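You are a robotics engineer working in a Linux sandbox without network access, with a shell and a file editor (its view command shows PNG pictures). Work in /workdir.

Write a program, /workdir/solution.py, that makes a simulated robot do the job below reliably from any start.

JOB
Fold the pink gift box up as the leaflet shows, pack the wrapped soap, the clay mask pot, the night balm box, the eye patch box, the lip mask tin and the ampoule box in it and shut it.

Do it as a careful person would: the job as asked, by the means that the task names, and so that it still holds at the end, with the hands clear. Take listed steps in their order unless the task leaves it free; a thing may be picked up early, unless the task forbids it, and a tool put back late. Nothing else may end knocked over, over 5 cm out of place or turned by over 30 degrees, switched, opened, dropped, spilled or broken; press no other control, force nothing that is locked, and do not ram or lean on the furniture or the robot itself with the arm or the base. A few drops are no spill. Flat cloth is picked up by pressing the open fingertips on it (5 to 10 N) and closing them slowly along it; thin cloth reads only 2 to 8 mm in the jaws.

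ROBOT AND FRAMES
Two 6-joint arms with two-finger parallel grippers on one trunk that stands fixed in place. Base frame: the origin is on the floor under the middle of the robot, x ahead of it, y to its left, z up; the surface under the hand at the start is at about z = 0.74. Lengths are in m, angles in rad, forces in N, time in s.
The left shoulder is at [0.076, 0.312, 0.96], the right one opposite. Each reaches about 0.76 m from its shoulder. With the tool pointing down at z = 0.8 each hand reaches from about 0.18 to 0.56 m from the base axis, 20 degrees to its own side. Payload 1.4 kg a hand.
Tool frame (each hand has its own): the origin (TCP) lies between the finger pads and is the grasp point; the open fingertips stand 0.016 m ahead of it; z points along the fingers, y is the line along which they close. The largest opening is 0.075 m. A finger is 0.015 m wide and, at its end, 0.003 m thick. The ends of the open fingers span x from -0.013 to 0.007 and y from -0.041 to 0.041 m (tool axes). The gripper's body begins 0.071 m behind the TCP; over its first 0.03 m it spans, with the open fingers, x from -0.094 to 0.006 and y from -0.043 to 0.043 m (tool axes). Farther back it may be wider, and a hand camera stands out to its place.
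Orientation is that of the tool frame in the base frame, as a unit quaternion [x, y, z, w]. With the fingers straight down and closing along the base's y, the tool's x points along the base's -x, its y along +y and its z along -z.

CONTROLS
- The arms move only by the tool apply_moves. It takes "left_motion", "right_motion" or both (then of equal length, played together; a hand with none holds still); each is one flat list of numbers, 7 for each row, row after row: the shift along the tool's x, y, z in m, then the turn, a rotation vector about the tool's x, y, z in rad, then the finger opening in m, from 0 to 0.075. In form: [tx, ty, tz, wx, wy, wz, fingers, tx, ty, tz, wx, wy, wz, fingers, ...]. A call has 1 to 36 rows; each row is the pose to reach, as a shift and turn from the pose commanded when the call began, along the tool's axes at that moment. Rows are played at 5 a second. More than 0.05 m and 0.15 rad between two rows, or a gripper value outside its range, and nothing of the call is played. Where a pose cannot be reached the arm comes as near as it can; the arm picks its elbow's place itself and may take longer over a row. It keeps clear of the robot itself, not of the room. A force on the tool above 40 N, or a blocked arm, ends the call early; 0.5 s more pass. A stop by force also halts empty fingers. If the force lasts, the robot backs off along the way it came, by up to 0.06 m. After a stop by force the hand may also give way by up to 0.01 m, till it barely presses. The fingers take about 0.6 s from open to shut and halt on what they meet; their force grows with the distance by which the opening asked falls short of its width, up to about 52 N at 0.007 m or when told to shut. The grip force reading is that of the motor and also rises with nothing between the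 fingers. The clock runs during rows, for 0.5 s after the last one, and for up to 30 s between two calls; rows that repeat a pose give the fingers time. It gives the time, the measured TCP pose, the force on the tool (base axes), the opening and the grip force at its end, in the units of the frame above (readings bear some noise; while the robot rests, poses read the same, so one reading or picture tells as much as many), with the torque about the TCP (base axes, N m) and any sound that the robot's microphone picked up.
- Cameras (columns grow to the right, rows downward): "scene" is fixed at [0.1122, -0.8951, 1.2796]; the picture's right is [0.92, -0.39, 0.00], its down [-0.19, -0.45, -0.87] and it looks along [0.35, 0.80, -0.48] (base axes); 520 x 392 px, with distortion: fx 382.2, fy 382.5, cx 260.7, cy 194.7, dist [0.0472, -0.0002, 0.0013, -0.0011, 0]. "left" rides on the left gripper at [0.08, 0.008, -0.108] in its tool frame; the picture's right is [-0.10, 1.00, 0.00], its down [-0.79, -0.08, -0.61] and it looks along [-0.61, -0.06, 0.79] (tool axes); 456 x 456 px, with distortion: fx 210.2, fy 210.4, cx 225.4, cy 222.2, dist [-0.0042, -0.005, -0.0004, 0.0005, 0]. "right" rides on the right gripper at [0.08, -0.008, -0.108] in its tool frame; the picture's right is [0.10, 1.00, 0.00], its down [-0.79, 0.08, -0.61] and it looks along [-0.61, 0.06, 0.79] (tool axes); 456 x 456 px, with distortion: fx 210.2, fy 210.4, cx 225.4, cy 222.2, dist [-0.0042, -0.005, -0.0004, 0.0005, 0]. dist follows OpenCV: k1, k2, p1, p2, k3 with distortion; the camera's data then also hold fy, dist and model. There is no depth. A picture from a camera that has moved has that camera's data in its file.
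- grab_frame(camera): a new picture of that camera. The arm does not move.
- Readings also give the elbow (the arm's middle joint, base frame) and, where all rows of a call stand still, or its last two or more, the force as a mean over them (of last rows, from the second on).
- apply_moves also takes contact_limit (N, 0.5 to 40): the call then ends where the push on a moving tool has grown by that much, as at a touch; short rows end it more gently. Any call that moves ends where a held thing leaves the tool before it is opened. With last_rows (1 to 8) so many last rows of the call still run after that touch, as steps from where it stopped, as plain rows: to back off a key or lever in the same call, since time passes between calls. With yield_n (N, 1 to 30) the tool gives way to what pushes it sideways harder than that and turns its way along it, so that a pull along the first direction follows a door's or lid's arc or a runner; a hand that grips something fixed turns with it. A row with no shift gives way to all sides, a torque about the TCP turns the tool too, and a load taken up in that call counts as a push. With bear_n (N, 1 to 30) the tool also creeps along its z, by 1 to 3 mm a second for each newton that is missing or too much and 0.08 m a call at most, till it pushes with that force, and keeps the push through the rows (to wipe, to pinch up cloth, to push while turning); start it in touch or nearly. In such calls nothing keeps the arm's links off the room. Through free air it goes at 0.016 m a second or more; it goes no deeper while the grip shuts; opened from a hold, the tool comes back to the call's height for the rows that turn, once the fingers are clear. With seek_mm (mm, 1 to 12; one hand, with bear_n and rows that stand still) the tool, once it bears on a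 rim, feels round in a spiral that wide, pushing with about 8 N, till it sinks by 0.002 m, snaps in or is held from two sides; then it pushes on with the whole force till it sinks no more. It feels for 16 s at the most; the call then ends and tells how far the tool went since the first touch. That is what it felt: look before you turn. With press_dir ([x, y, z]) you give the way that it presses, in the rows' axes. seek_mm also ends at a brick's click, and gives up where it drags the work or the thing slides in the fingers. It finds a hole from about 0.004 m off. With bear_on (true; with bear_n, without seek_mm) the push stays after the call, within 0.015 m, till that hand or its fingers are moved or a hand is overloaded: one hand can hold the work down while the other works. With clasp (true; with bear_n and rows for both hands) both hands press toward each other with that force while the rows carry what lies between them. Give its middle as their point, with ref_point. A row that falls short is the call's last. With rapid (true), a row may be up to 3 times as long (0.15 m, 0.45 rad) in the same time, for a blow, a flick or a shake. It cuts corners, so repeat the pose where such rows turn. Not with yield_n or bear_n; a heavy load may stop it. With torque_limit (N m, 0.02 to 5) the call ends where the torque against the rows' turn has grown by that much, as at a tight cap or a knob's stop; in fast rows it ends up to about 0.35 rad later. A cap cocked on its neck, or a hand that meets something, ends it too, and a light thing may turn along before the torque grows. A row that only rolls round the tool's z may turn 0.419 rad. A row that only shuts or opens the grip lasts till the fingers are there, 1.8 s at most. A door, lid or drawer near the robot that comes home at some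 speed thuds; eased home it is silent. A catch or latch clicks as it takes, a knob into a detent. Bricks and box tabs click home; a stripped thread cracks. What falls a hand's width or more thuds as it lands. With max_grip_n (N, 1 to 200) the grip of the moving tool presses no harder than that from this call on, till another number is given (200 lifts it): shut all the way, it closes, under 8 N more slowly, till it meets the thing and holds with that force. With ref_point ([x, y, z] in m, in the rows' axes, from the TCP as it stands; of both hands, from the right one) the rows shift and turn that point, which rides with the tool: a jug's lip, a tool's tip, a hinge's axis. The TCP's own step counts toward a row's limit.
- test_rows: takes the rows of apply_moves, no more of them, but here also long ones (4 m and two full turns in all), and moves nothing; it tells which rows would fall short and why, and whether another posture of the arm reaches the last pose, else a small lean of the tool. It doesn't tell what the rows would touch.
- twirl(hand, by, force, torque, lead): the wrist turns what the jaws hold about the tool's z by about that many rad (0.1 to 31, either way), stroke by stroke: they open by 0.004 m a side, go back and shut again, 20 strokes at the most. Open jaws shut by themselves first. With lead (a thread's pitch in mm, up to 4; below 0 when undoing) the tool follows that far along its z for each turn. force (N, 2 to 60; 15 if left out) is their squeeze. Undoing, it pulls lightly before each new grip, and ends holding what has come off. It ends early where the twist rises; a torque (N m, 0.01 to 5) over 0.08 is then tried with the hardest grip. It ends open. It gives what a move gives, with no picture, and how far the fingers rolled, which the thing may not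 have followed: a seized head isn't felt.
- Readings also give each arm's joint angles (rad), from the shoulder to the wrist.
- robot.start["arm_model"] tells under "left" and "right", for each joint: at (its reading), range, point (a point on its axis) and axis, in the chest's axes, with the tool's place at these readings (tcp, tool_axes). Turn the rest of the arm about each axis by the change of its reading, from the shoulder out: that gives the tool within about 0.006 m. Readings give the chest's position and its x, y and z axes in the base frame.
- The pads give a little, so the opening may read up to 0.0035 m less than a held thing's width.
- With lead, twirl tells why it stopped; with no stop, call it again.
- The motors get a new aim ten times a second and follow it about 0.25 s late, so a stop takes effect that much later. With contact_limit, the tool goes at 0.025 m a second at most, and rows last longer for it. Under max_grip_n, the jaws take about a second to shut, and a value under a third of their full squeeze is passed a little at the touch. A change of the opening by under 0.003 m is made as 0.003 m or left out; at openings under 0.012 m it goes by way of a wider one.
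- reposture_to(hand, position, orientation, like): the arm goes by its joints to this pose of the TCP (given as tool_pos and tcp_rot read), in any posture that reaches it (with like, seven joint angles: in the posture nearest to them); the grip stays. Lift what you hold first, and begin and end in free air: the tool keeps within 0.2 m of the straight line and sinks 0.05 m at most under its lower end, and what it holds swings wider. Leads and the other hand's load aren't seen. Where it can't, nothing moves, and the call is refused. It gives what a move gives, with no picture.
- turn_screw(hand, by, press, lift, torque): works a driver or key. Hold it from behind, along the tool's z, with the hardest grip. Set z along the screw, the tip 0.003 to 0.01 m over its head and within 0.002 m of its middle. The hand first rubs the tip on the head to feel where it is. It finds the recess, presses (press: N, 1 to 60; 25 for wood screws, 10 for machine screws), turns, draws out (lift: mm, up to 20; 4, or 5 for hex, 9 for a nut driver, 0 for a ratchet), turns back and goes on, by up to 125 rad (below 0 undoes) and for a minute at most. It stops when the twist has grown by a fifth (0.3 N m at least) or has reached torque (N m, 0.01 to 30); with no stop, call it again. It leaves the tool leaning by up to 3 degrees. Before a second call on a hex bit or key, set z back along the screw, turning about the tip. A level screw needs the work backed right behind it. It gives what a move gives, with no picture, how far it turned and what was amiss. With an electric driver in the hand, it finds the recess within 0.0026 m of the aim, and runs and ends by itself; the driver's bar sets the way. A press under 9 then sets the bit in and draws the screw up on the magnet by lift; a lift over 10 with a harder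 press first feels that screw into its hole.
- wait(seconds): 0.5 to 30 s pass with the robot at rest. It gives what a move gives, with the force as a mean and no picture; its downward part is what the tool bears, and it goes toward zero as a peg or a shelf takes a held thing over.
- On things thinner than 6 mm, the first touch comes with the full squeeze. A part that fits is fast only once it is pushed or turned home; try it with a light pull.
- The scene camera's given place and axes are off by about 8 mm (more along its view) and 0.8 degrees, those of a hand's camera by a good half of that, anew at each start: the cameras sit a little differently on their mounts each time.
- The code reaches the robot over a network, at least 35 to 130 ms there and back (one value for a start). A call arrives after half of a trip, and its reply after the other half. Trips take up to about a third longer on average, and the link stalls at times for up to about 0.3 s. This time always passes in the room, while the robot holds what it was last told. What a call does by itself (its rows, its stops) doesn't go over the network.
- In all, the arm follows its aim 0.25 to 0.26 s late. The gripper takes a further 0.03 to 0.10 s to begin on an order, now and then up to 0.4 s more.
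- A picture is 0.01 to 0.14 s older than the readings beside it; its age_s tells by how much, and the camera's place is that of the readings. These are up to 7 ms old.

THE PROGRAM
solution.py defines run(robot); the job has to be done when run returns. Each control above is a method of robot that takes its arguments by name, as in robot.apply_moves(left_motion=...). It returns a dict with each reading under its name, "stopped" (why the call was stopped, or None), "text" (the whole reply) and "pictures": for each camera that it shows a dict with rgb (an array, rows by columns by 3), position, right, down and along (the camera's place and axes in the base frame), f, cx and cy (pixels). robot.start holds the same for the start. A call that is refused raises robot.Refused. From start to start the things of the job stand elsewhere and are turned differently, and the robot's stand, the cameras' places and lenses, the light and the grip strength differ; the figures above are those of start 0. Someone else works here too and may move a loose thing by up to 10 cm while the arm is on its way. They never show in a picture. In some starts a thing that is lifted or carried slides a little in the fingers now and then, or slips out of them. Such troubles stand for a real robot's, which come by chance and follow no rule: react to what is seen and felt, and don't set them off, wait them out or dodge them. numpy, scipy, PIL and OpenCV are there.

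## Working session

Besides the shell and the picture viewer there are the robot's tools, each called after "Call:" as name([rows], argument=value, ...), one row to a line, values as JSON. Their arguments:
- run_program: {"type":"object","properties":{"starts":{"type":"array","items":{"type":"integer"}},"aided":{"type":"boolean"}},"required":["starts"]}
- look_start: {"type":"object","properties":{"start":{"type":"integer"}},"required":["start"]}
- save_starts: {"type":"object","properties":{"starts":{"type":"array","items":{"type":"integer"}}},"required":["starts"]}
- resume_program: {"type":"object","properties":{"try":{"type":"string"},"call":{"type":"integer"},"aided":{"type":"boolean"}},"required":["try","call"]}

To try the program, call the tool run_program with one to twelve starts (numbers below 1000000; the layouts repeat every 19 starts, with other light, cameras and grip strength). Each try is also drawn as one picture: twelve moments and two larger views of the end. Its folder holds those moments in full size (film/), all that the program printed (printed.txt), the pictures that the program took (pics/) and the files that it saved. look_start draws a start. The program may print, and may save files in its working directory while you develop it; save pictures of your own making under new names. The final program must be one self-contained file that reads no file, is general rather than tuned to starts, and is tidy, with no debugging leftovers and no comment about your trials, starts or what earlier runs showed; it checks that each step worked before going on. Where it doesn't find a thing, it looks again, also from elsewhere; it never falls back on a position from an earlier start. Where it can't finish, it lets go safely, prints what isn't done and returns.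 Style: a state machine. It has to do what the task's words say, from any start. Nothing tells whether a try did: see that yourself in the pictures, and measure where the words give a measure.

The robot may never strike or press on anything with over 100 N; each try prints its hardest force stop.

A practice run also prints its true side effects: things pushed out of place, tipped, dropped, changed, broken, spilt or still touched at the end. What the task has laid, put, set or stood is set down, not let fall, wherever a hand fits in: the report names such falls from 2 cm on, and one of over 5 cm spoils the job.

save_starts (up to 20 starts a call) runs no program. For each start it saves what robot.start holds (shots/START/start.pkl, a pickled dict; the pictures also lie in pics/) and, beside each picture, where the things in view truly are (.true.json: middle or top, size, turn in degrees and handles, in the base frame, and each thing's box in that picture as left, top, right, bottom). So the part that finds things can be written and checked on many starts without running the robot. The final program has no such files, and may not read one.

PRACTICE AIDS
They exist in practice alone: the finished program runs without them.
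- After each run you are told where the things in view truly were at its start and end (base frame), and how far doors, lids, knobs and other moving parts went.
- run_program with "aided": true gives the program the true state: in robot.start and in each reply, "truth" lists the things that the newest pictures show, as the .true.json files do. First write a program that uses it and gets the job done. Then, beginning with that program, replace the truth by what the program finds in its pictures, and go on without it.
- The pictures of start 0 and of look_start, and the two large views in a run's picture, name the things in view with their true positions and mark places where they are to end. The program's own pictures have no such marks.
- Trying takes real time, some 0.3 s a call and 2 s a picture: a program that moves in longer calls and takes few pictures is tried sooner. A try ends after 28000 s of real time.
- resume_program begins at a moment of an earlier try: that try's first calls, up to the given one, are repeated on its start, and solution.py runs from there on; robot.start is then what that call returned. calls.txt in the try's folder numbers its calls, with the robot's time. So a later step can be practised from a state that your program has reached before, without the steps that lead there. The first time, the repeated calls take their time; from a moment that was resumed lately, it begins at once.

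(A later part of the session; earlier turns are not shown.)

View /workdir/v/all0.png

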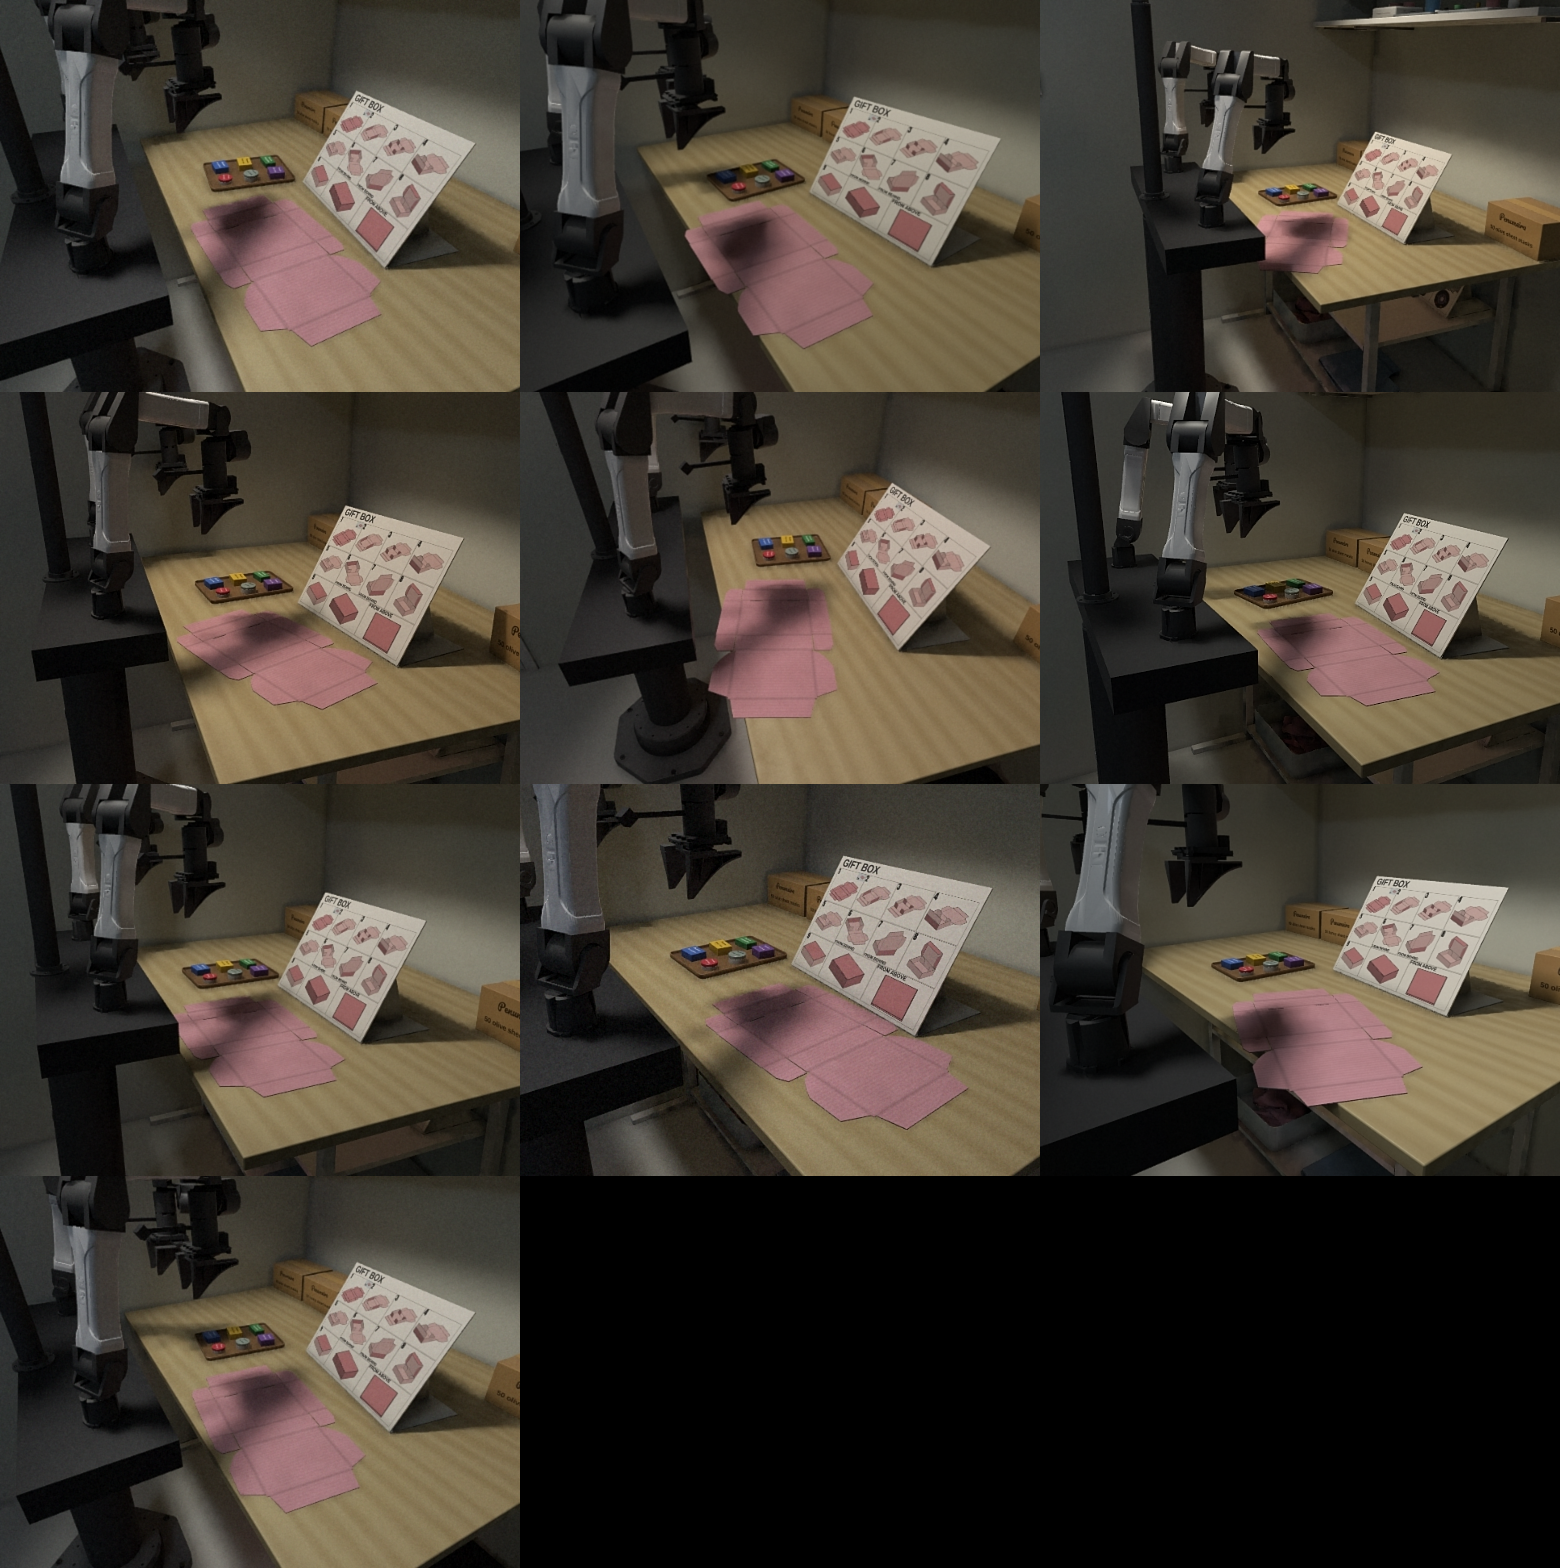

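View /workdir/v/all1.png

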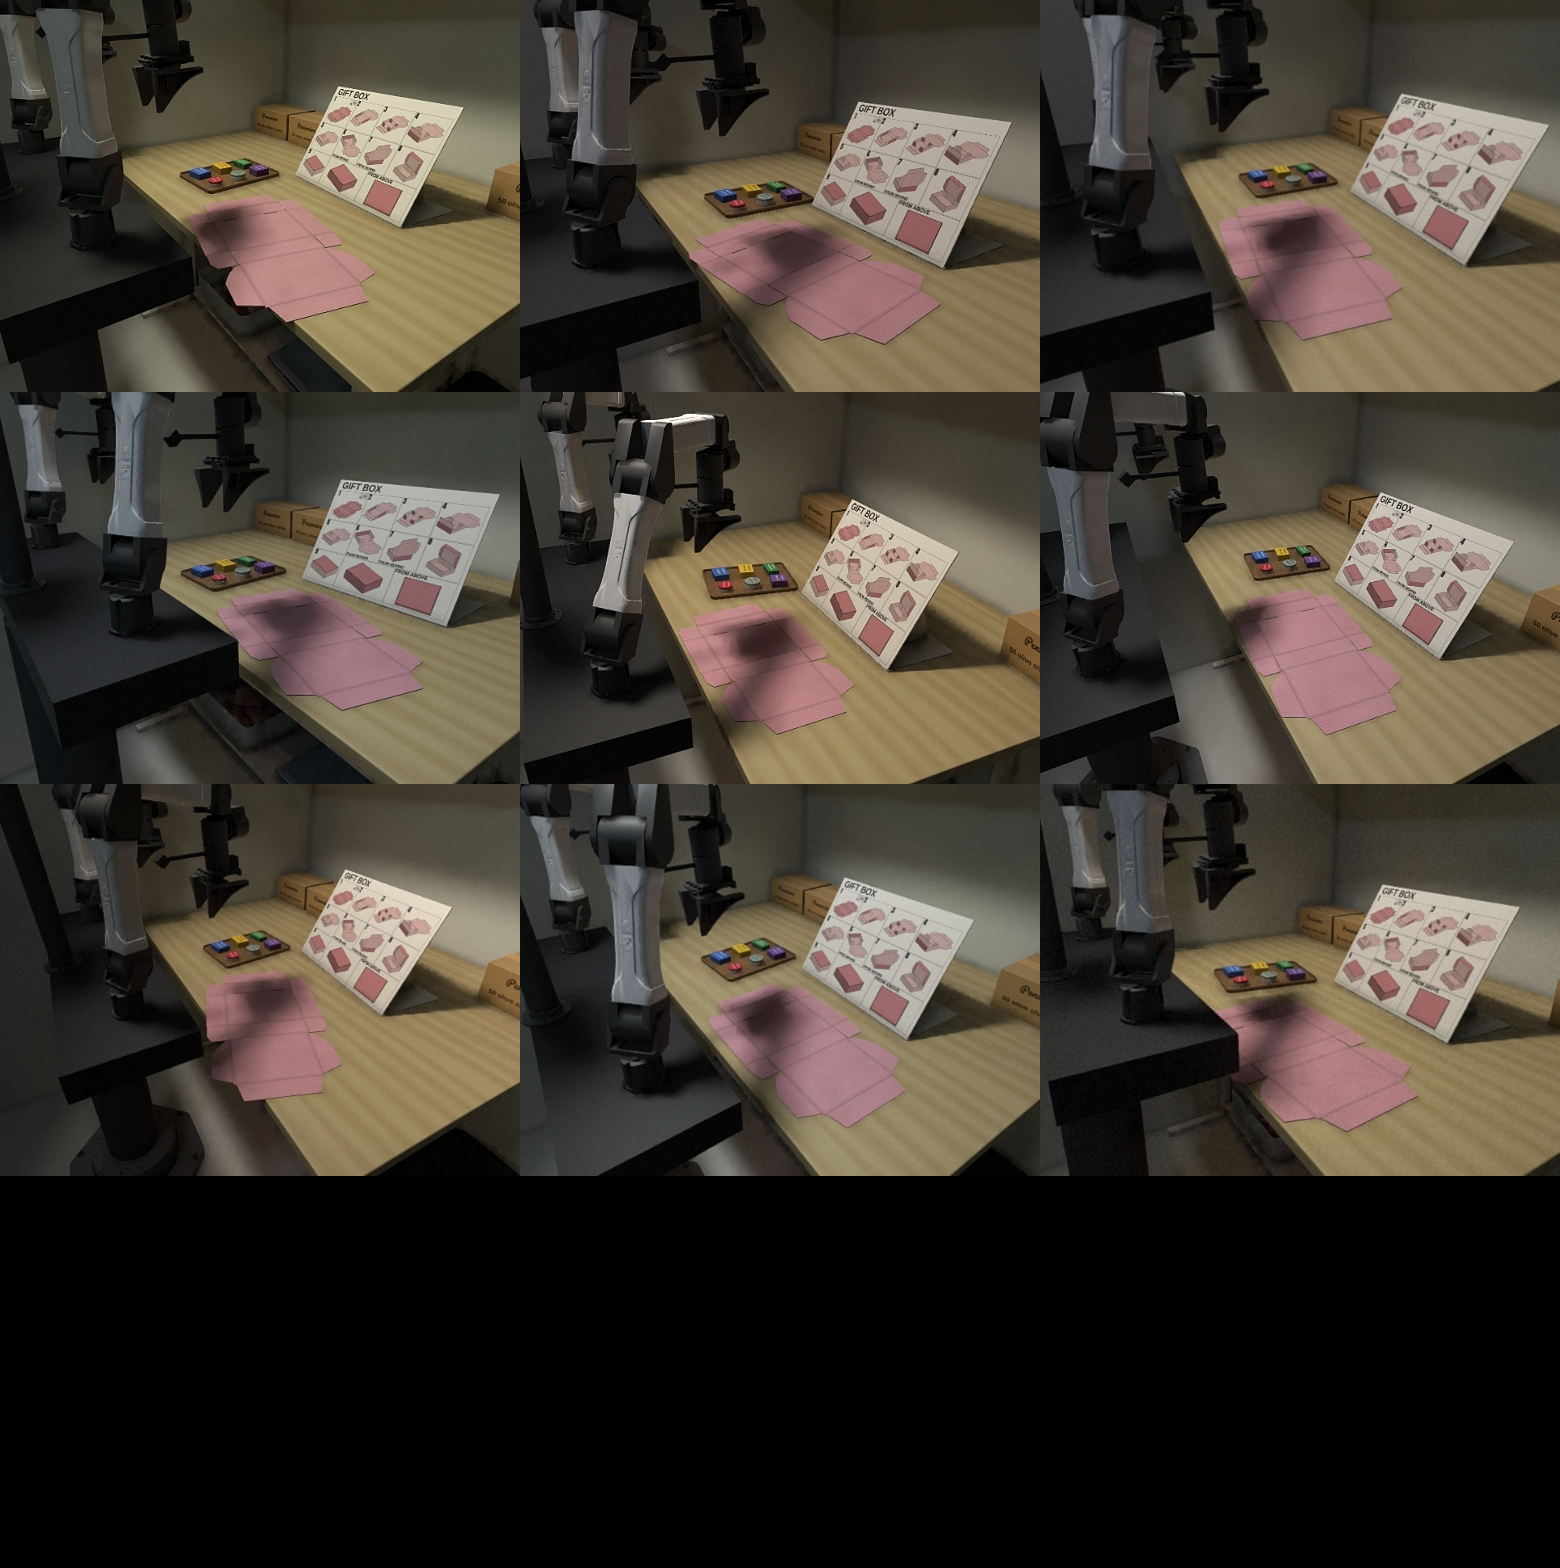

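```bash
mkdir -p /workdir/dev; cd /workdir; cat > dev/base0.py <<'EOF'
import numpy as np, cv2, json, pickle, time
from scipy.spatial.transform import Rotation as Rot, Slerp

def unit(v):
    v=np.asarray(v,float); return v/np.linalg.norm(v)
def frame(z,x):
    z=unit(z); x=np.asarray(x,float); x=unit(x-z*(x@z)); return np.column_stack([x,np.cross(z,x),z])
class Bot:
    def __init__(s,robot,cmd=None):
        s.r=robot; s.last=robot.start; s.cmd={}; s.g={}; s.log=[]
        for h in ('left','right'):
            s.cmd[h]=s.meas(h); s.g[h]=0.075
    def meas(s,h):
        return np.array(s.last[h+'_tool_pos']),Rot.from_quat(s.last[h+'_tcp_rot']).as_matrix()
    def go(s,h,p=None,R=None,g=None,step=0.03,astep=0.12,hold=0,**kw):
        p0,R0=s.cmd[h]; p=p0 if p is None else np.asarray(p,float); R=R0 if R is None else R
        if g is not None: s.g[h]=g
        d=R0.T@(p-p0); w=Rot.from_matrix(R0.T@R).as_rotvec()
        n=max(1,int(np.ceil(max(np.linalg.norm(d)/step,np.linalg.norm(w)/astep))))
        if n+hold>36:
            s.go(h,(p+p0)/2,R0@Rot.from_rotvec(w/2).as_matrix(),None,step,astep,**kw)
            return s.go(h,p,R,None,step,astep,hold,**kw)
        rows=[]
        for i in list(range(1,n+1))+[n]*hold: rows+=list(d*i/n)+list(w*i/n)+[s.g[h]]
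        s.last=s.r.apply_moves(**{h+'_motion':[float(x) for x in rows]},**kw)
        s.cmd[h]=(p,R)
        pm,Rm=s.meas(h)
        print(h,'t',s.last['time'],'cmd',p.round(4),'err',((pm-p)*1000).round(1),np.degrees(Rot.from_matrix(Rm@R.T).as_rotvec()).round(1),'F',s.last[h+'_force'],'stop',s.last['stopped'],list(s.last.get('pictures',{})))
        return s.last
EOF
cat dev/base0.py - > solution.py <<'EOF'
def run(robot):
    b=Bot(robot)
    import os; print(os.getcwd(), os.listdir('.'))
    print([k for k in dir(robot) if not k.startswith('_')])
    print(json.dumps(robot.start.get('truth'))[:6000])
    R=frame([0.85,0,-0.5],[-0.5,0,-0.85])
    r=b.go('right',[0.5,-0.15,0.97],R)
    print(r['text'])
    print(r.keys())
    r=robot.grab_frame(camera='right'); print(r['text'], r.keys())
    for y in (-0.05,-0.15,-0.25):
      for z in (0.98,0.90):
        b.go('right',[0.63+(z-0.9)*0.6,y,z],R); robot.grab_frame(camera='right')
    b.go('right',[0.45,-0.15,0.97],frame([0,0,-1],[-1,0,0]))
    for p in ([0.46,-0.12,0.86],[0.46,-0.3,0.86],[0.46,-0.45,0.86],[0.48,-0.3,0.98]):
        b.go('right',p); r=robot.grab_frame(camera='right')
    print(json.dumps(r.get('truth')))
EOF
```

```text
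(no output)
```

Call:
run_program(starts=[0], aided=true)

```text
start 0: the program ran to its end; ended at 23 s after 23 calls; force stops 0; side effects: none; picture: runs/002_start0/film.png
truly, at the start (base frame, m): pink gift box middle [0.423, -0.202, 0.741], turned -176.0 degrees; wrapped soap middle [0.517, 0.177, 0.755], turned -103.0 degrees; pink gift box inside top [0.423, -0.203, 0.742], turned -176.0 degrees; clay mask pot middle [0.505, 0.088, 0.755], turned -86.0 degrees; night balm box middle [0.585, 0.077, 0.755], turned -104.0 degrees; eye patch box middle [0.438, 0.188, 0.754], turned -94.0 degrees; lip mask tin middle [0.426, 0.099, 0.753], turned -107.0 degrees; ampoule box middle [0.597, 0.166, 0.753], turned -95.0 degrees; pink gift box right front ear middle [0.294, -0.11, 0.741], turned to -0.0 degrees (shut 90.0, open 0.0); pink gift box inner wall middle [0.411, -0.045, 0.741], turned to -0.0 degrees (shut 90.0, open 0.0); pink gift box wall top middle [0.414, -0.073, 0.741], turned to -0.0 degrees (shut 90.0, open 0.0); pink gift box front wall middle [0.416, -0.101, 0.741], turned to -0.0 degrees (shut 90.0, open 0.0); pink gift box right side middle [0.301, -0.211, 0.741], turned to 0.0 degrees (shut 90.0, open 0.0); pink gift box right back ear middle [0.309, -0.31, 0.741], turned to 0.0 degrees (shut 90.0, open 0.0); pink gift box left front ear middle [0.537, -0.092, 0.741], turned to -0.0 degrees (shut 90.0, open 0.0); pink gift box back wall middle [0.43, -0.302, 0.741], turned to -0.0 degrees (shut 90.0, open 0.0)
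truly, at the end (base frame, m): pink gift box middle [0.423, -0.202, 0.741], turned -176.0 degrees; wrapped soap middle [0.517, 0.177, 0.755], turned -103.0 degrees; pink gift box inside top [0.423, -0.203, 0.742], turned -176.0 degrees; clay mask pot middle [0.505, 0.088, 0.755], turned -86.0 degrees; night balm box middle [0.585, 0.077, 0.755], turned -104.0 degrees; eye patch box middle [0.438, 0.188, 0.754], turned -94.0 degrees; lip mask tin middle [0.426, 0.099, 0.753], turned -107.0 degrees; ampoule box middle [0.597, 0.166, 0.753], turned -95.0 degrees; pink gift box back wall middle [0.43, -0.302, 0.741], turned to -0.0 degrees (shut 90.0, open 0.0); pink gift box left back ear middle [0.551, -0.293, 0.741], turned to 0.0 degrees (shut 90.0, open 0.0); pink gift box lid middle [0.437, -0.399, 0.741], turned to 0.0 degrees (shut 90.0, open 0.0); pink gift box left lid wing middle [0.55, -0.395, 0.741], turned to 0.0 degrees (shut 90.0, open 0.0); pink gift box left side middle [0.545, -0.193, 0.741], turned to 0.0 degrees (shut 90.0, open 0.0); pink gift box right back ear middle [0.309, -0.31, 0.741], turned to 0.0 degrees (shut 90.0, open 0.0); pink gift box lid flap middle [0.444, -0.492, 0.741], turned to 0.0 degrees (shut 90.0, open 0.0); gift box leaflet middle [0.721, -0.209, 0.873], turned -94.0 degrees
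truly, parts that move: pink gift box right front ear turns from 90 (shut) to 0 (open) degrees: -0 at the start, -0 to -0 on the way, -0 at the end; pink gift box inner wall turns from 90 (shut) to 0 (open) degrees: -0 at the start, -0 to -0 on the way, -0 at the end; pink gift box wall top turns from 90 (shut) to 0 (open) degrees: -0 at the start, -0 to -0 on the way, -0 at the end; pink gift box front wall turns from 90 (shut) to 0 (open) degrees: -0 at the start, -0 to -0 on the way, -0 at the end; pink gift box right side turns from 90 (shut) to 0 (open) degrees: 0 at the start, 0 to 0 on the way, 0 at the end; pink gift box right back ear turns from 90 (shut) to 0 (open) degrees: 0 at the start, 0 to 0 on the way, 0 at the end; pink gift box left front ear turns from 90 (shut) to 0 (open) degrees: -0 at the start, -0 to -0 on the way, -0 at the end; pink gift box back wall turns from 90 (shut) to 0 (open) degrees: -0 at the start, -0 to -0 on the way, -0 at the end
yaw": -103.0, "tilt": 0, "foot_top_z": [0.744, 0.766]}, {"name": "pink gift box inside", "top": [0.423, -0.203, 0.742], "size": [0.166, 0.116], "yaw": -176.0}, {"name": "clay mask pot", "centre": [0.505, 0.088, 0.755], "size": [0.046, 0.046, 0.022], "yaw": -86.0, "tilt": 0, "foot_top_z": [0.744, 0.766]}, {"name": "night balm box", "centre": [0.585, 0.077, 0.755], "size": [0.046, 0.046, 0.022], "yaw": -104.0, "tilt": 0, "foot_top_z": [0.744, 0.766]}, {"name": "eye patch box", "centre": [0.438, 0.188, 0.754], "size": [0.056, 0.044, 0.02], "yaw": -94.0, "tilt": 0, "foot_top_z": [0.744, 0.764]}, {"name": "lip mask tin", "centre": [0.426, 0.099, 0.753], "size": [0.042, 0.042, 0.018], "yaw": -107.0, "tilt": 0, "foot_top_z": [0.744, 0.762]}, {"name": "ampoule box", "centre": [0.597, 0.166, 0.753], "size": [0.06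, 0.034, 0.018], "yaw": -95.0, "tilt": 0, "foot_top_z": [0.744, 0.762]}, {"name": "pink gift box back wall", "centre": [0.43, -0.302, 0.741], "moves": "turns", "axis": [-1.0, -0.07, 0.0], "pivot": [0.428, -0.276, 0.741], "now": -0.0, "shut_open": [90.0, 0.0]}, {"name": "pink gift box left back ear", "centre": [0.551, -0.293, 0.741], "handles": [[0.542, -0.315, 0.741]], "moves": "turns", "axis": [-1.0, -0.07, 0.0], "pivot": [0.55, -0.265, 0.741], "now": 0.0, "shut_open": [90.0, 0.0]}, {"name": "pink gift box lid", "centre": [0.437, -0.399, 0.741], "moves": "turns", "axis": [-1.0, -0.07, 0.0], "pivot": [0.432, -0.328, 0.741], "now": 0.0, "shut_open": [90.0, 0.0]}, {"name": "pink gift box left lid wing", "centre": [0.55, -0.395, 0.741], "handles": [[0.567, -0.406, 0.741]], "moves": "turns", "axis": [0.07, -1.0, 0.0], "pivot": [0.529, -0.393, 0.741], "now": 0.0, "shut_open": [90.0, 0.0]}, {"name": "pink gift box left side", "centre": [0.545, -0.193, 0.741], "moves": "turns", "axis": [0.07, -1.0, 0.0], "pivot": [0.519, -0.195, 0.741], "now": 0.0, "shut_open": [90.0, 0.0]}, {"name": "pink gift box right back ear", "centre": [0.309, -0.31, 0.741], "handles": [[0.314, -0.331, 0.741]], "moves": "turns", "axis": [-1.0, -0.07, 0.0], "pivot": [0.306, -0.283, 0.741], "now": 0.0, "shut_open": [90.0, 0.0]}, {"name": "pink gift box lid flap", "centre": [0.444, -0.492, 0.741], "handles": [[0.445, -0.507, 0.741]], "moves": "turns", "axis": [-1.0, -0.07, 0.0], "pivot": [0.442, -0.47, 0.741], "now": 0.0, "shut_open": [90.0, 0.0]}, {"name": "gift box leaflet", "centre": [0.721, -0.209, 0.873], "size": [0.42, 0.193, 0.265], "yaw": -94.0, "tilt": 0, "foot_top_z": [0.74, 1.005]}]
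```

```bash
cd /workdir/runs/002_start0; ls -R . | head -120; cat calls.txt; cut -c1-600 printed.txt
```

```text
.:
calls.txt
film
film.png
pics
printed.txt
solution.py

./film:
00_0s.png
01_0s.png
02_6s.png
03_6s.png
04_11s.png
05_11s.png
06_17s.png
07_17s.png
08_23s.png
09_23s.png
10_23s.png
11_23s.png

./pics:
000_left.json
000_left.png
000_right.json
000_right.png
000_scene.json
000_scene.png
002_right.json
002_right.png
004_right.json
004_right.png
007_right.json
007_right.png
009_right.json
009_right.png
011_right.json
011_right.png
014_right.json
014_right.png
016_right.json
016_right.png
020_right.json
020_right.png
022_right.json
022_right.png
024_right.json
024_right.png
027_right.json
027_right.png
1 2.4 s apply_moves
2 2.5 s grab_frame
3 4.5 s apply_moves
4 4.7 s grab_frame
5 6.1 s apply_moves
6 6.2 s grab_frame
7 7.9 s apply_moves
8 8.0 s grab_frame
9 9.4 s apply_moves
10 9.5 s grab_frame
11 11.3 s apply_moves
12 11.4 s grab_frame
13 12.8 s apply_moves
14 13.0 s grab_frame
15 15.4 s apply_moves
16 16.8 s apply_moves
17 16.9 s grab_frame
18 18.8 s apply_moves
19 18.9 s grab_frame
20 20.7 s apply_moves
21 20.9 s grab_frame
22 22.9 s apply_moves
23 23.0 s grab_frame
/workdir/runs/002_start0 ['.link', 'solution.py', 'printed.txt', 'pics']
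['Refused', 'start']
[{"name": "pink gift box", "centre": [0.423, -0.202, 0.741], "size": [0.192, 0.149, 0.002], "yaw": -176.0, "tilt": 0, "foot_top_z": [0.74, 0.742]}, {"name": "wrapped soap", "centre": [0.517, 0.177, 0.755], "size": [0.06, 0.042, 0.022], "yaw": -103.0, "tilt": 0, "foot_top_z": [0.744, 0.766]}, {"name": "pink gift box inside", "top": [0.423, -0.203, 0.742], "size": [0.166, 0.116], "yaw": -176.0}, {"name": "clay mask pot", "centre": [0.505, 0.088, 0.755], "size": [0.046, 0.046, 0.022], "yaw": -86.0, "tilt": 0, "foot_top_z": [0.744, 0.766]}, {"name": "night balm box", "centre": [0.585, 0.077, 0.755
right t 2.4 cmd [ 0.5  -0.15  0.97] err [-9.7 -1.9 -7.2] [-0.2  3.1 -0.3] F [-0.4, 0.9, 1.8] stop None []
time: 2.4
left_tool_pos: [0.2442, 0.4813, 1.0034]
left_tcp_rot: [-0.005, 1.0, 0.003, -0.001]
left_force: [-0.1, 0.8, -0.6]
left_ft_torque: [-0.01, 0.02, -0.02]
left_gripper_width: 0.0749
left_grip_force: 0.1
left_joint angles: [-0.668, 0.075, 0.0, 1.655, 1.41, 1.576, -0.658]
left_elbow: [0.091, 0.3251, 1.2231]
right_tool_pos: [0.4903, -0.1519, 0.9628]
right_tcp_rot: [0.001, 0.881, -0.003, 0.473]
right_force: [-0.4, 0.9, 1.8]
right_ft_torque: [0.02, 0.1, 0.03]
right_gripper_width: 0.0749
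right_grip_force: 0.0
right_joint angles: [0.44, 0.124, 0.0, 2.039, 0.04, 1.939, 0.253]
right_elbow: [0.108, -0.277, 1.222]
right joints allow a turn about the tool's z of: [1.745, -2.269]
chest position: [-0.0, 0.0, 0.96]
chest axes: [[1.0, 0.0, 0.0], [0.0, 1.0, 0.0], [0.0, 0.0, 1.0]]
dict_keys(['stopped', 'text', 'time', 'left_tool_pos', 'left_tcp_rot', 'left_force', 'left_ft_torque', 'left_gripper_width', 'left_grip_force', 'left_joint angles', 'left_elbow', 'right_tool_pos', 'right_tcp_rot', 'right_force', 'right_ft_torque', 'right_gripper_width', 'right_grip_force', 'right_joint angles', 'right_elbow', "right joints allow a turn about the tool's z of", 'chest position', 'chest axes', 'truth', 'pictures'])
taken dict_keys(['stopped', 'text', 'taken', 'truth', 'pictures'])
right t 4.5 cmd [ 0.678 -0.05   0.98 ] err [ 5.5  4.1 10.3] [ 1.3 -2.3  0.6] F [-5.4, -4.1, -0.7] stop None []
right t 6.1 cmd [ 0.63 -0.05  0.9 ] err [ -6.   -1.9 -11. ] [-1.2  2.6  0.8] F [8.3, 3.7, -1.3] stop None []
right t 7.9 cmd [ 0.678 -0.15   0.98 ] err [2.7 0.3 1.3] [ 0.5 -1.3 -1.1] F [-2.0, -0.9, -2.7] stop None []
right t 9.4 cmd [ 0.63 -0.15  0.9 ] err [-5.6 -1.3 -8.9] [-0.7  2.4  0.5] F [6.7, 1.5, -2.1] stop None []
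right t 11.3 cmd [ 0.678 -0.25   0.98 ] err [ 3.  -0.6  4.9] [ 0.3 -1.3 -0.8] F [-8.5, -0.2, -1.6] stop None []
right t 12.8 cmd [ 0.63 -0.25  0.9 ] err [-5.1 -1.2 -9.6] [-0.1  2.4 -0.3] F [7.6, 0.7, -1.4] stop None []
right t 15.4 cmd [ 0.45 -0.15  0.97] err [13.3 -4.7 -3.8] [-0.1 -4.7  0.7] F [-7.1, -2.9, -2.2] stop None []
right t 16.8 cmd [ 0.46 -0.12  0.86] err [10.7 -8.  -0.6] [-0.6 -2.5  0.6] F [-0.7, -0.5, 1.8] stop None []
right t 18.8 cmd [ 0.46 -0.3   0.86] err [12.  -5.8 -5.6] [-0.6 -2.4 -0.9] F [7.4, -0.5, -0.3] stop None []
right t 20.7 cmd [ 0.46 -0.45  0.86] err [16.4 -6.8 -2.6] [-0.8 -3.8 -0.7] F [-7.9, 3.3, -0.5] stop None []
right t 22.9 cmd [ 0.48 -0.3   0.98] err [  6.8 -18.2 -16.9] [ 0.5 -3.8  0.7] F [5.9, -0.1, 1.8] stop None []
[{"name": "pink gift box", "centre": [0.423, -0.202, 0.741], "size": [0.192, 0.149, 0.002], "yaw": -176.0, "tilt": 0, "foot_top_z": [0.74, 0.742]}, {"name": "wrapped soap", "centre": [0.517, 0.177, 0.755], "size": [0.06, 0.042, 0.022], "yaw": -103.0, "tilt": 0, "foot_top_z": [0.744, 0.766]}, {"name": "pink gift box inside", "top": [0.423, -0.203, 0.742], "size": [0.166, 0.116], "yaw": -176.0}, {"name": "clay mask pot", "centre": [0.505, 0.088, 0.755], "size": [0.046, 0.046, 0.022], "yaw": -86.0, "tilt": 0, "foot_top_z": [0.744, 0.766]}, {"name": "night balm box", "centre": [0.585, 0.077, 0.755
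```

```bash
cd /workdir; cat > dev/mont.py <<'EOF'
import sys,cv2,numpy as np,glob,os
# mont.py out cols scale rot files...
out,cols,scale,rot=sys.argv[1],int(sys.argv[2]),float(sys.argv[3]),int(sys.argv[4])
ims=[]
for f in sys.argv[5:]:
    im=cv2.imread(f)
    if rot and im.shape[0]==im.shape[1]: im=im[::-1,::-1].copy()
    im=cv2.resize(im,None,fx=scale,fy=scale,interpolation=cv2.INTER_CUBIC if scale>1 else cv2.INTER_AREA)
    cv2.putText(im,os.path.basename(f)[:-4],(4,14),0,0.5,(0,255,255),1)
    ims.append(im)
H=max(i.shape[0] for i in ims);W=max(i.shape[1] for i in ims)
ims=[cv2.copyMakeBorder(i,0,H-i.shape[0],0,W-i.shape[1],0) for i in ims]
while len(ims)%cols: ims.append(np.zeros_like(ims[0]))
cv2.imwrite(out,np.vstack([np.hstack(ims[r:r+cols]) for r in range(0,len(ims),cols)]))
EOF
P=runs/002_start0/pics; python3 dev/mont.py v/a.png 3 1.3 1 $P/00{4,7,9}_right.png $P/01{1,4,6}_right.png; python3 dev/mont.py v/b.png 3 1.2 1 $P/002_right.png $P/02*_right.png
```

```text
(no output)
```

View /workdir/v/a.png

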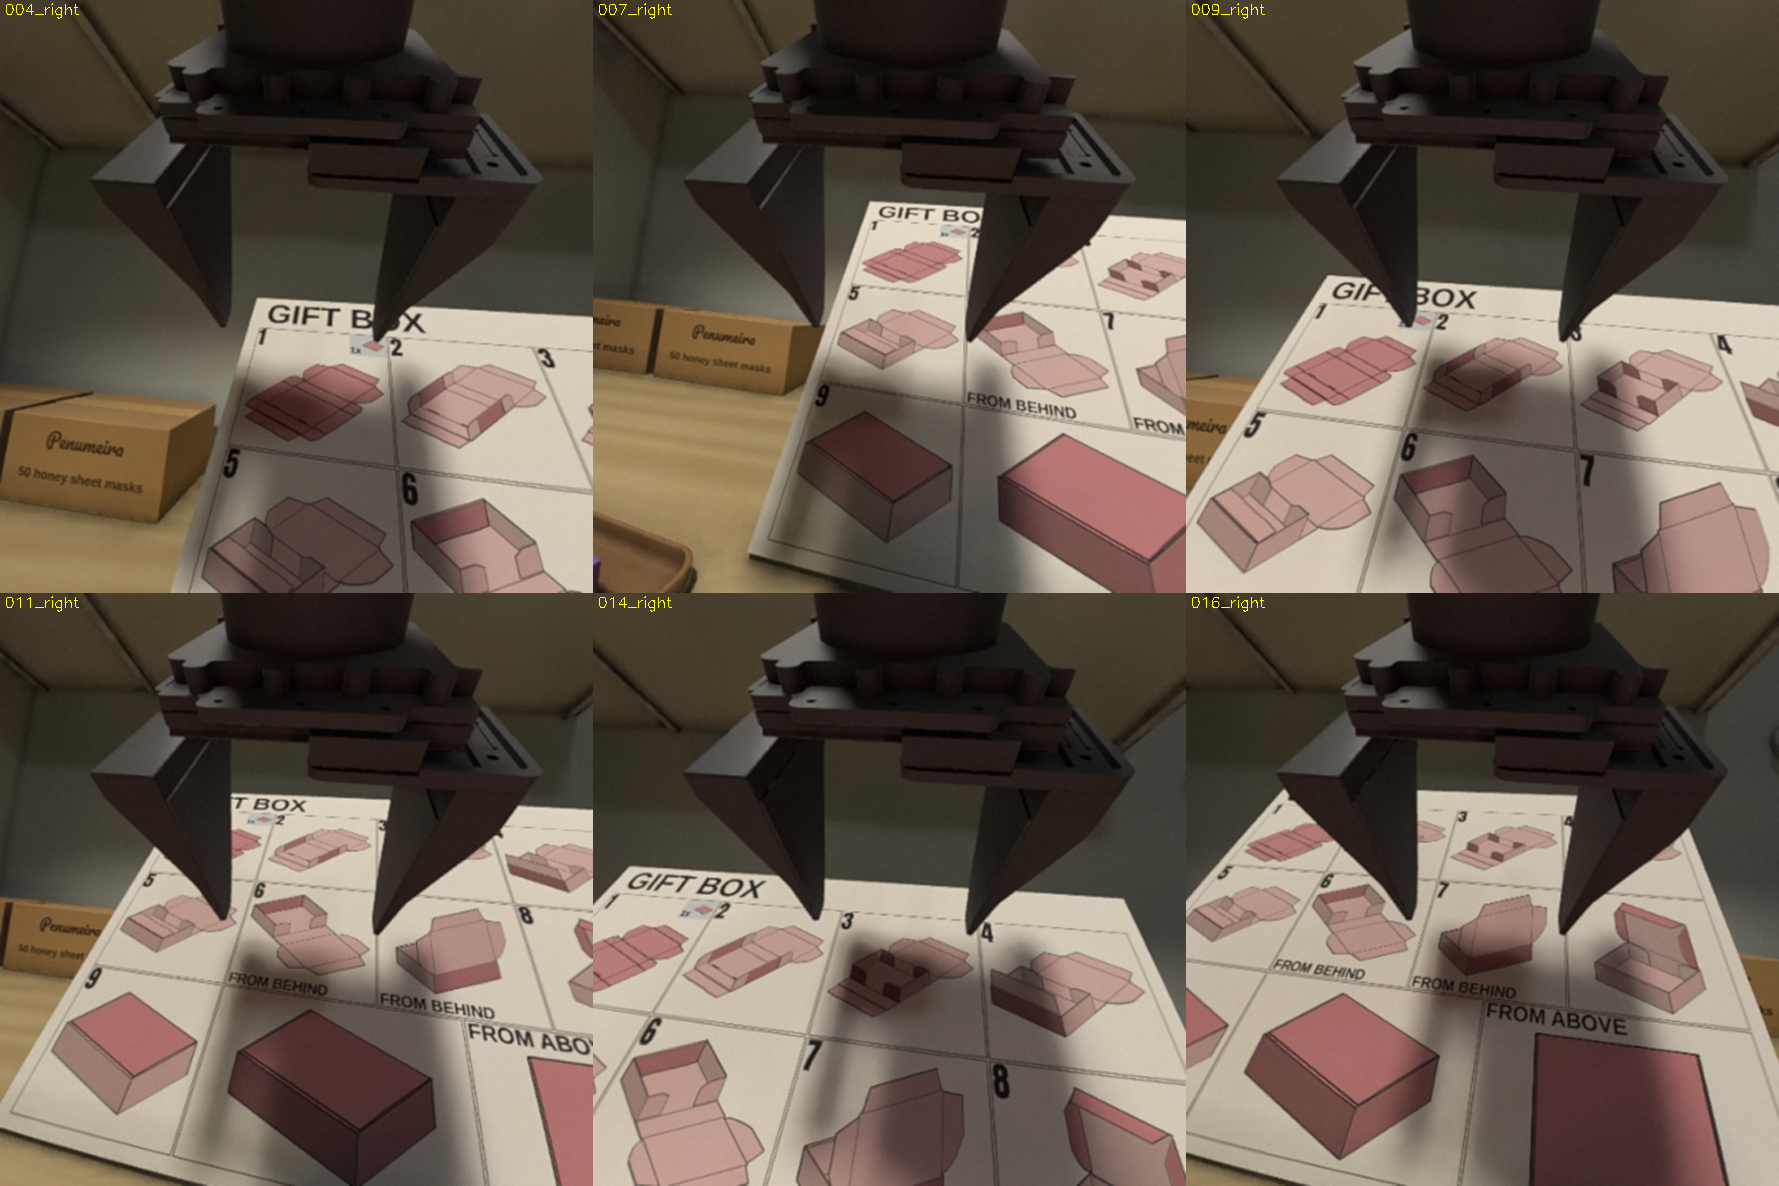

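View /workdir/v/b.png

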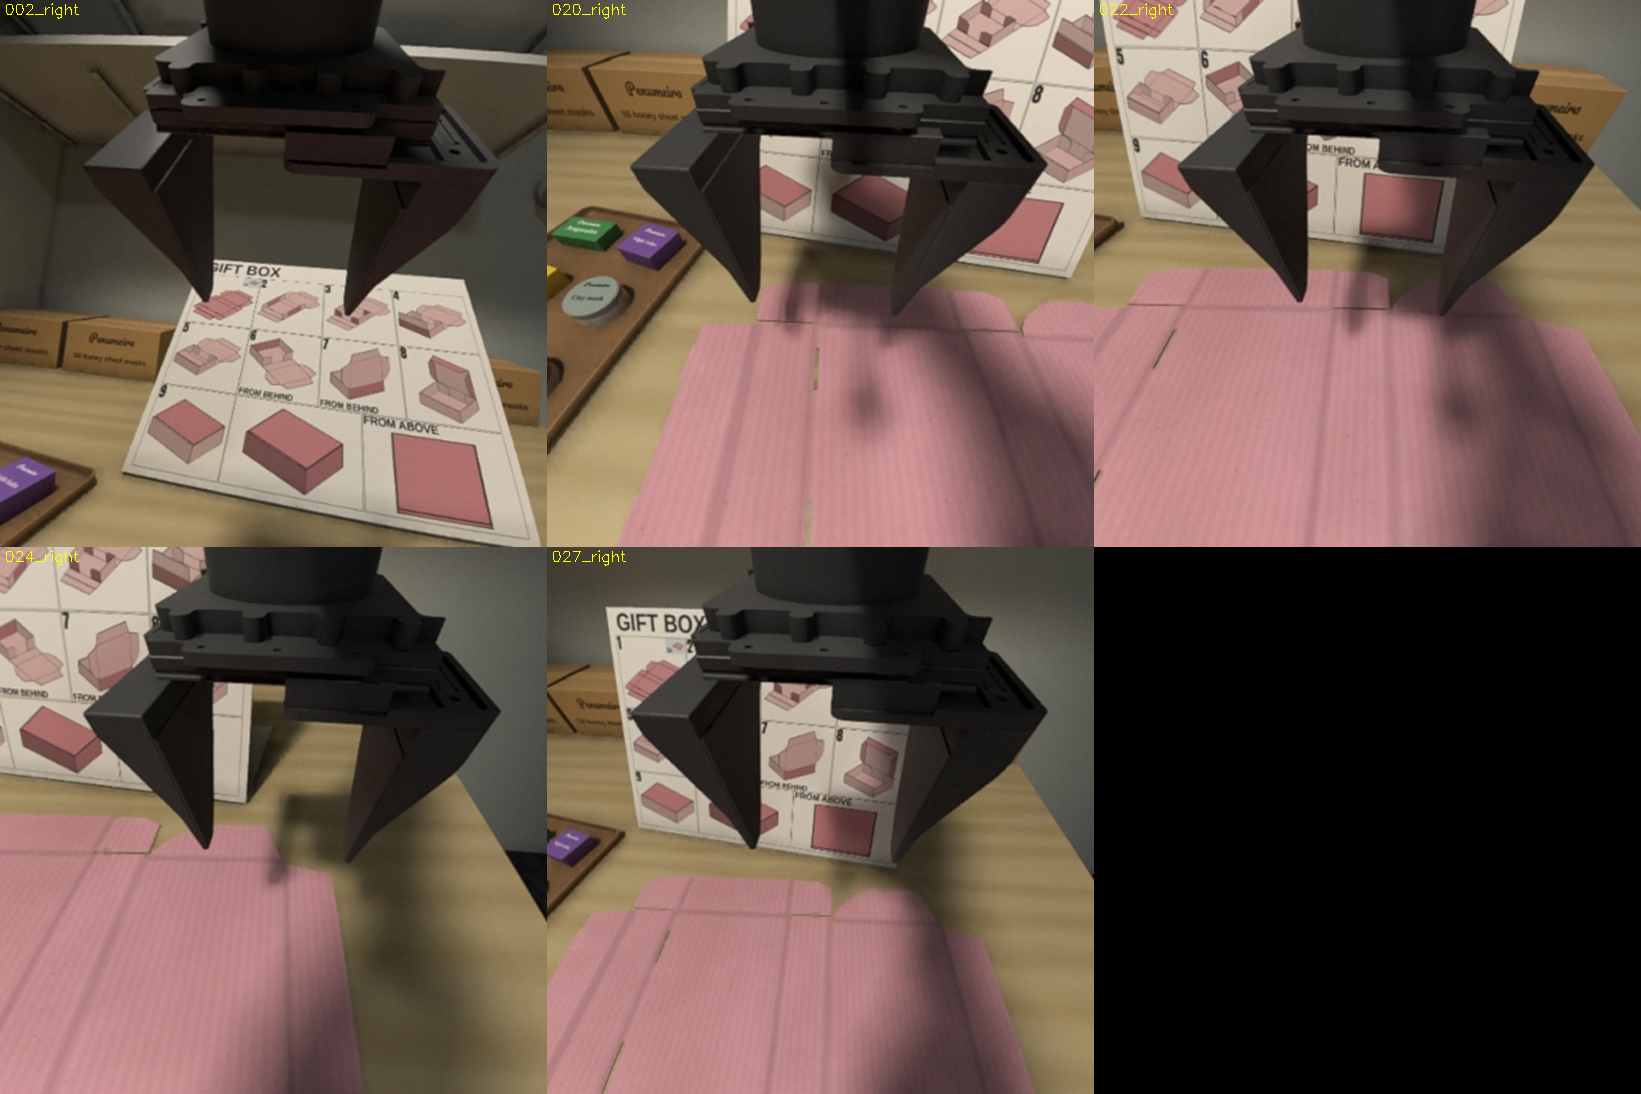

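```bash
cd /workdir; pip list 2>/dev/null; which gcc g++ cc; python3 -c "
import numpy as np, json
from collections import defaultdict
D=defaultdict(list)
for i in range(19):
    T={}
    for c in ['scene','left','right']:
        for t in json.load(open(f'shots/{i}/pics/000_{c}.true.json'))['things']: T[t['name']]=t
    b=T['pink gift box']; c=np.array(b['centre'][:2])
    # yaw from far apart points
    a=np.radians(b['yaw']+180)
    if 'pink gift box inner wall' in T:
        d=np.array(T['pink gift box inner wall']['centre'][:2])-c; a=np.arctan2(d[1],d[0])-np.pi/2
    R=np.array([[np.cos(a),np.sin(a)],[-np.sin(a),np.cos(a)]])
    for n,t in T.items():
        if 'pivot' in t:
            D[n].append(np.r_[R@(np.array(t['centre'][:2])-c),R@(np.array(t['pivot'][:2])-c), R@(np.array(t.get('handles',[[0,0,0]])[0][:2])-c)*('handles' in t)])
for n,v in D.items(): print(n,len(v),(np.mean(v,0)*1000).round(1))
"
```

```text
pink gift box right front ear 19 [-121.8  101.3 -122.5   72.2 -117.5  124.3]
pink gift box inner wall 19 [0.000e+00 1.571e+02 0.000e+00 1.313e+02 1.000e-01 1.748e+02]
pink gift box wall top 19 [2.000e-01 1.291e+02 1.000e-01 1.266e+02 0.000e+00 0.000e+00]
pink gift box front wall 19 [0.000e+00 1.007e+02 1.000e-01 7.470e+01 0.000e+00 0.000e+00]
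pink gift box right side 19 [-1.221e+02  1.000e-01 -9.600e+01  1.000e-01  0.000e+00  0.000e+00]
pink gift box right back ear 17 [-121.7  -99.8 -122.5  -72.1 -117.7 -121.2]
pink gift box left front ear 10 [121.8 101.7 122.6  72.1 111.3 124.4]
pink gift box back wall 17 [-0.000e+00 -1.005e+02 -1.000e-01 -7.440e+01  0.000e+00  0.000e+00]
pink gift box right lid wing 6 [-113.  -201.3  -92.5 -198.3 -129.6 -213.9]
pink gift box left side 3 [122.1  -0.3  96.    0.3   0.    0. ]which: no gcc in (/usr/local/sbin:/usr/local/bin:/usr/sbin:/usr/bin:/sbin:/bin)
which: no g++ in (/usr/local/sbin:/usr/local/bin:/usr/sbin:/usr/bin:/sbin:/bin)
which: no cc in (/usr/local/sbin:/usr/local/bin:/usr/sbin:/usr/bin:/sbin:/bin)
```

```bash
cd /workdir; cat > dev/kin0.py <<'EOF'
IDX=[0,1,3,4,5,6]
def rotm(a,t):
    x,y,z=a; c,s=np.cos(t),np.sin(t); C=1-c
    return np.array([[c+x*x*C,x*y*C-z*s,x*z*C+y*s],[y*x*C+z*s,c+y*y*C,y*z*C-x*s],[z*x*C-y*s,z*y*C+x*s,c+z*z*C]])
class Kin:
    def __init__(s,start,h):
        m=start['arm_model'][h]; C=np.array(start['chest axes']).T; c=np.array(start['chest position'])
        C=np.eye(3)
        s.q0=np.array(m['at'])[IDX]; s.rng=np.array(m['range'])[IDX]
        s.pt=np.array(m['point'])[IDX]@C.T+c; s.ax=np.array([unit(a) for a in np.array(m['axis'])[IDX]@C.T])
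        s.p0=C@np.array(m['tcp'])+c; s.R0=Rot.from_matrix(C@np.array(m['tool_axes']).T).as_matrix()
    def fk(s,q,jac=False):
        R=np.eye(3); t=np.zeros(3); A=[];P=[]
        for i in range(6):
            A.append(R@s.ax[i]); P.append(R@s.pt[i]+t)
            Q=rotm(s.ax[i],q[i]-s.q0[i]); t=t+R@(s.pt[i]-Q@s.pt[i]); R=R@Q
        p=R@s.p0+t; R=R@s.R0
        if not jac: return p,R
        A=np.array(A);P=np.array(P)
        return p,R,np.vstack([np.cross(A,p-P).T,A.T]),P
    def ik(s,p,R,q,n=30):
        q=np.array(q,float)
        for _ in range(n):
            pp,RR,J,_P=s.fk(q,True)
            e=np.r_[p-pp,0.2*Rot.from_matrix(R@RR.T).as_rotvec()]; J[3:]*=0.2
            if np.abs(e).max()<1e-6: break
            dq=np.linalg.solve(J.T@J+1e-5*np.eye(6),J.T@e)
            q=np.clip(q+dq/max(1,np.abs(dq).max()/0.4),s.rng[:,0],s.rng[:,1])
        return q,np.linalg.norm(e)
EOF
cat dev/base0.py dev/kin0.py - > solution.py <<'EOF'
def run(robot):
    b=Bot(robot); L=[]
    K={h:Kin(robot.start,h) for h in ('left','right')}
    D=frame([0,0,-1],[-1,0,0])
    qc={h:K[h].q0.copy() for h in K}
    for h in K: b.cmd[h]=K[h].fk(qc[h])
    def goq(Q,n=None,hold=0):
        kw={}
        if n is None: n=max(1,int(np.ceil(max(np.abs(Q[h]-qc[h]).max() for h in K)/0.045)))
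        n=min(n,36-hold)
        for h in K:
            p0,R0=K[h].fk(qc[h]); rows=[]
            for i in list(range(1,n+1))+[n]*hold:
                p,R=K[h].fk(qc[h]+(Q[h]-qc[h])*i/n)
                rows+=list(R0.T@(p-p0))+list(Rot.from_matrix(R0.T@R).as_rotvec())+[0.075]
            kw[h+'_motion']=[float(x) for x in rows]; qc[h]=Q[h].copy()
        r=robot.apply_moves(**kw)
        L.append(dict(qc={h:qc[h].copy() for h in K},r={k:v for k,v in r.items() if k not in('pictures',)}))
        if r['stopped']: print(r['stopped'])
        return r
    rng=np.random.default_rng(0)
    for P in ({'left':[0.35,0.25,0.9],'right':[0.35,-0.25,0.9]},{'left':[0.55,0.15,0.88],'right':[0.55,-0.25,0.88]}):
        Q0={h:K[h].ik(np.array(P[h]),D,qc[h])[0] for h in K}
        goq(Q0)
        for sg in (1,-1):
            goq({h:Q0[h]+sg*0.1*np.array([1,0,0,0,1,1]) +sg*0.08*np.array([0,1,1,1,0,0]) for h in K})
            goq(Q0); goq(Q0,hold=5)
        for k in range(1,11): goq({h:Q0[h]+k*0.01 for h in K})
        for k in range(9,-5,-1): goq({h:Q0[h]+k*0.01 for h in K})
        for k in range(14): goq({h:Q0[h]+rng.uniform(-0.08,0.08,6) for h in K})
    pickle.dump(L,open('log.pkl','wb'))
EOF
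```

```text
(no output)
```

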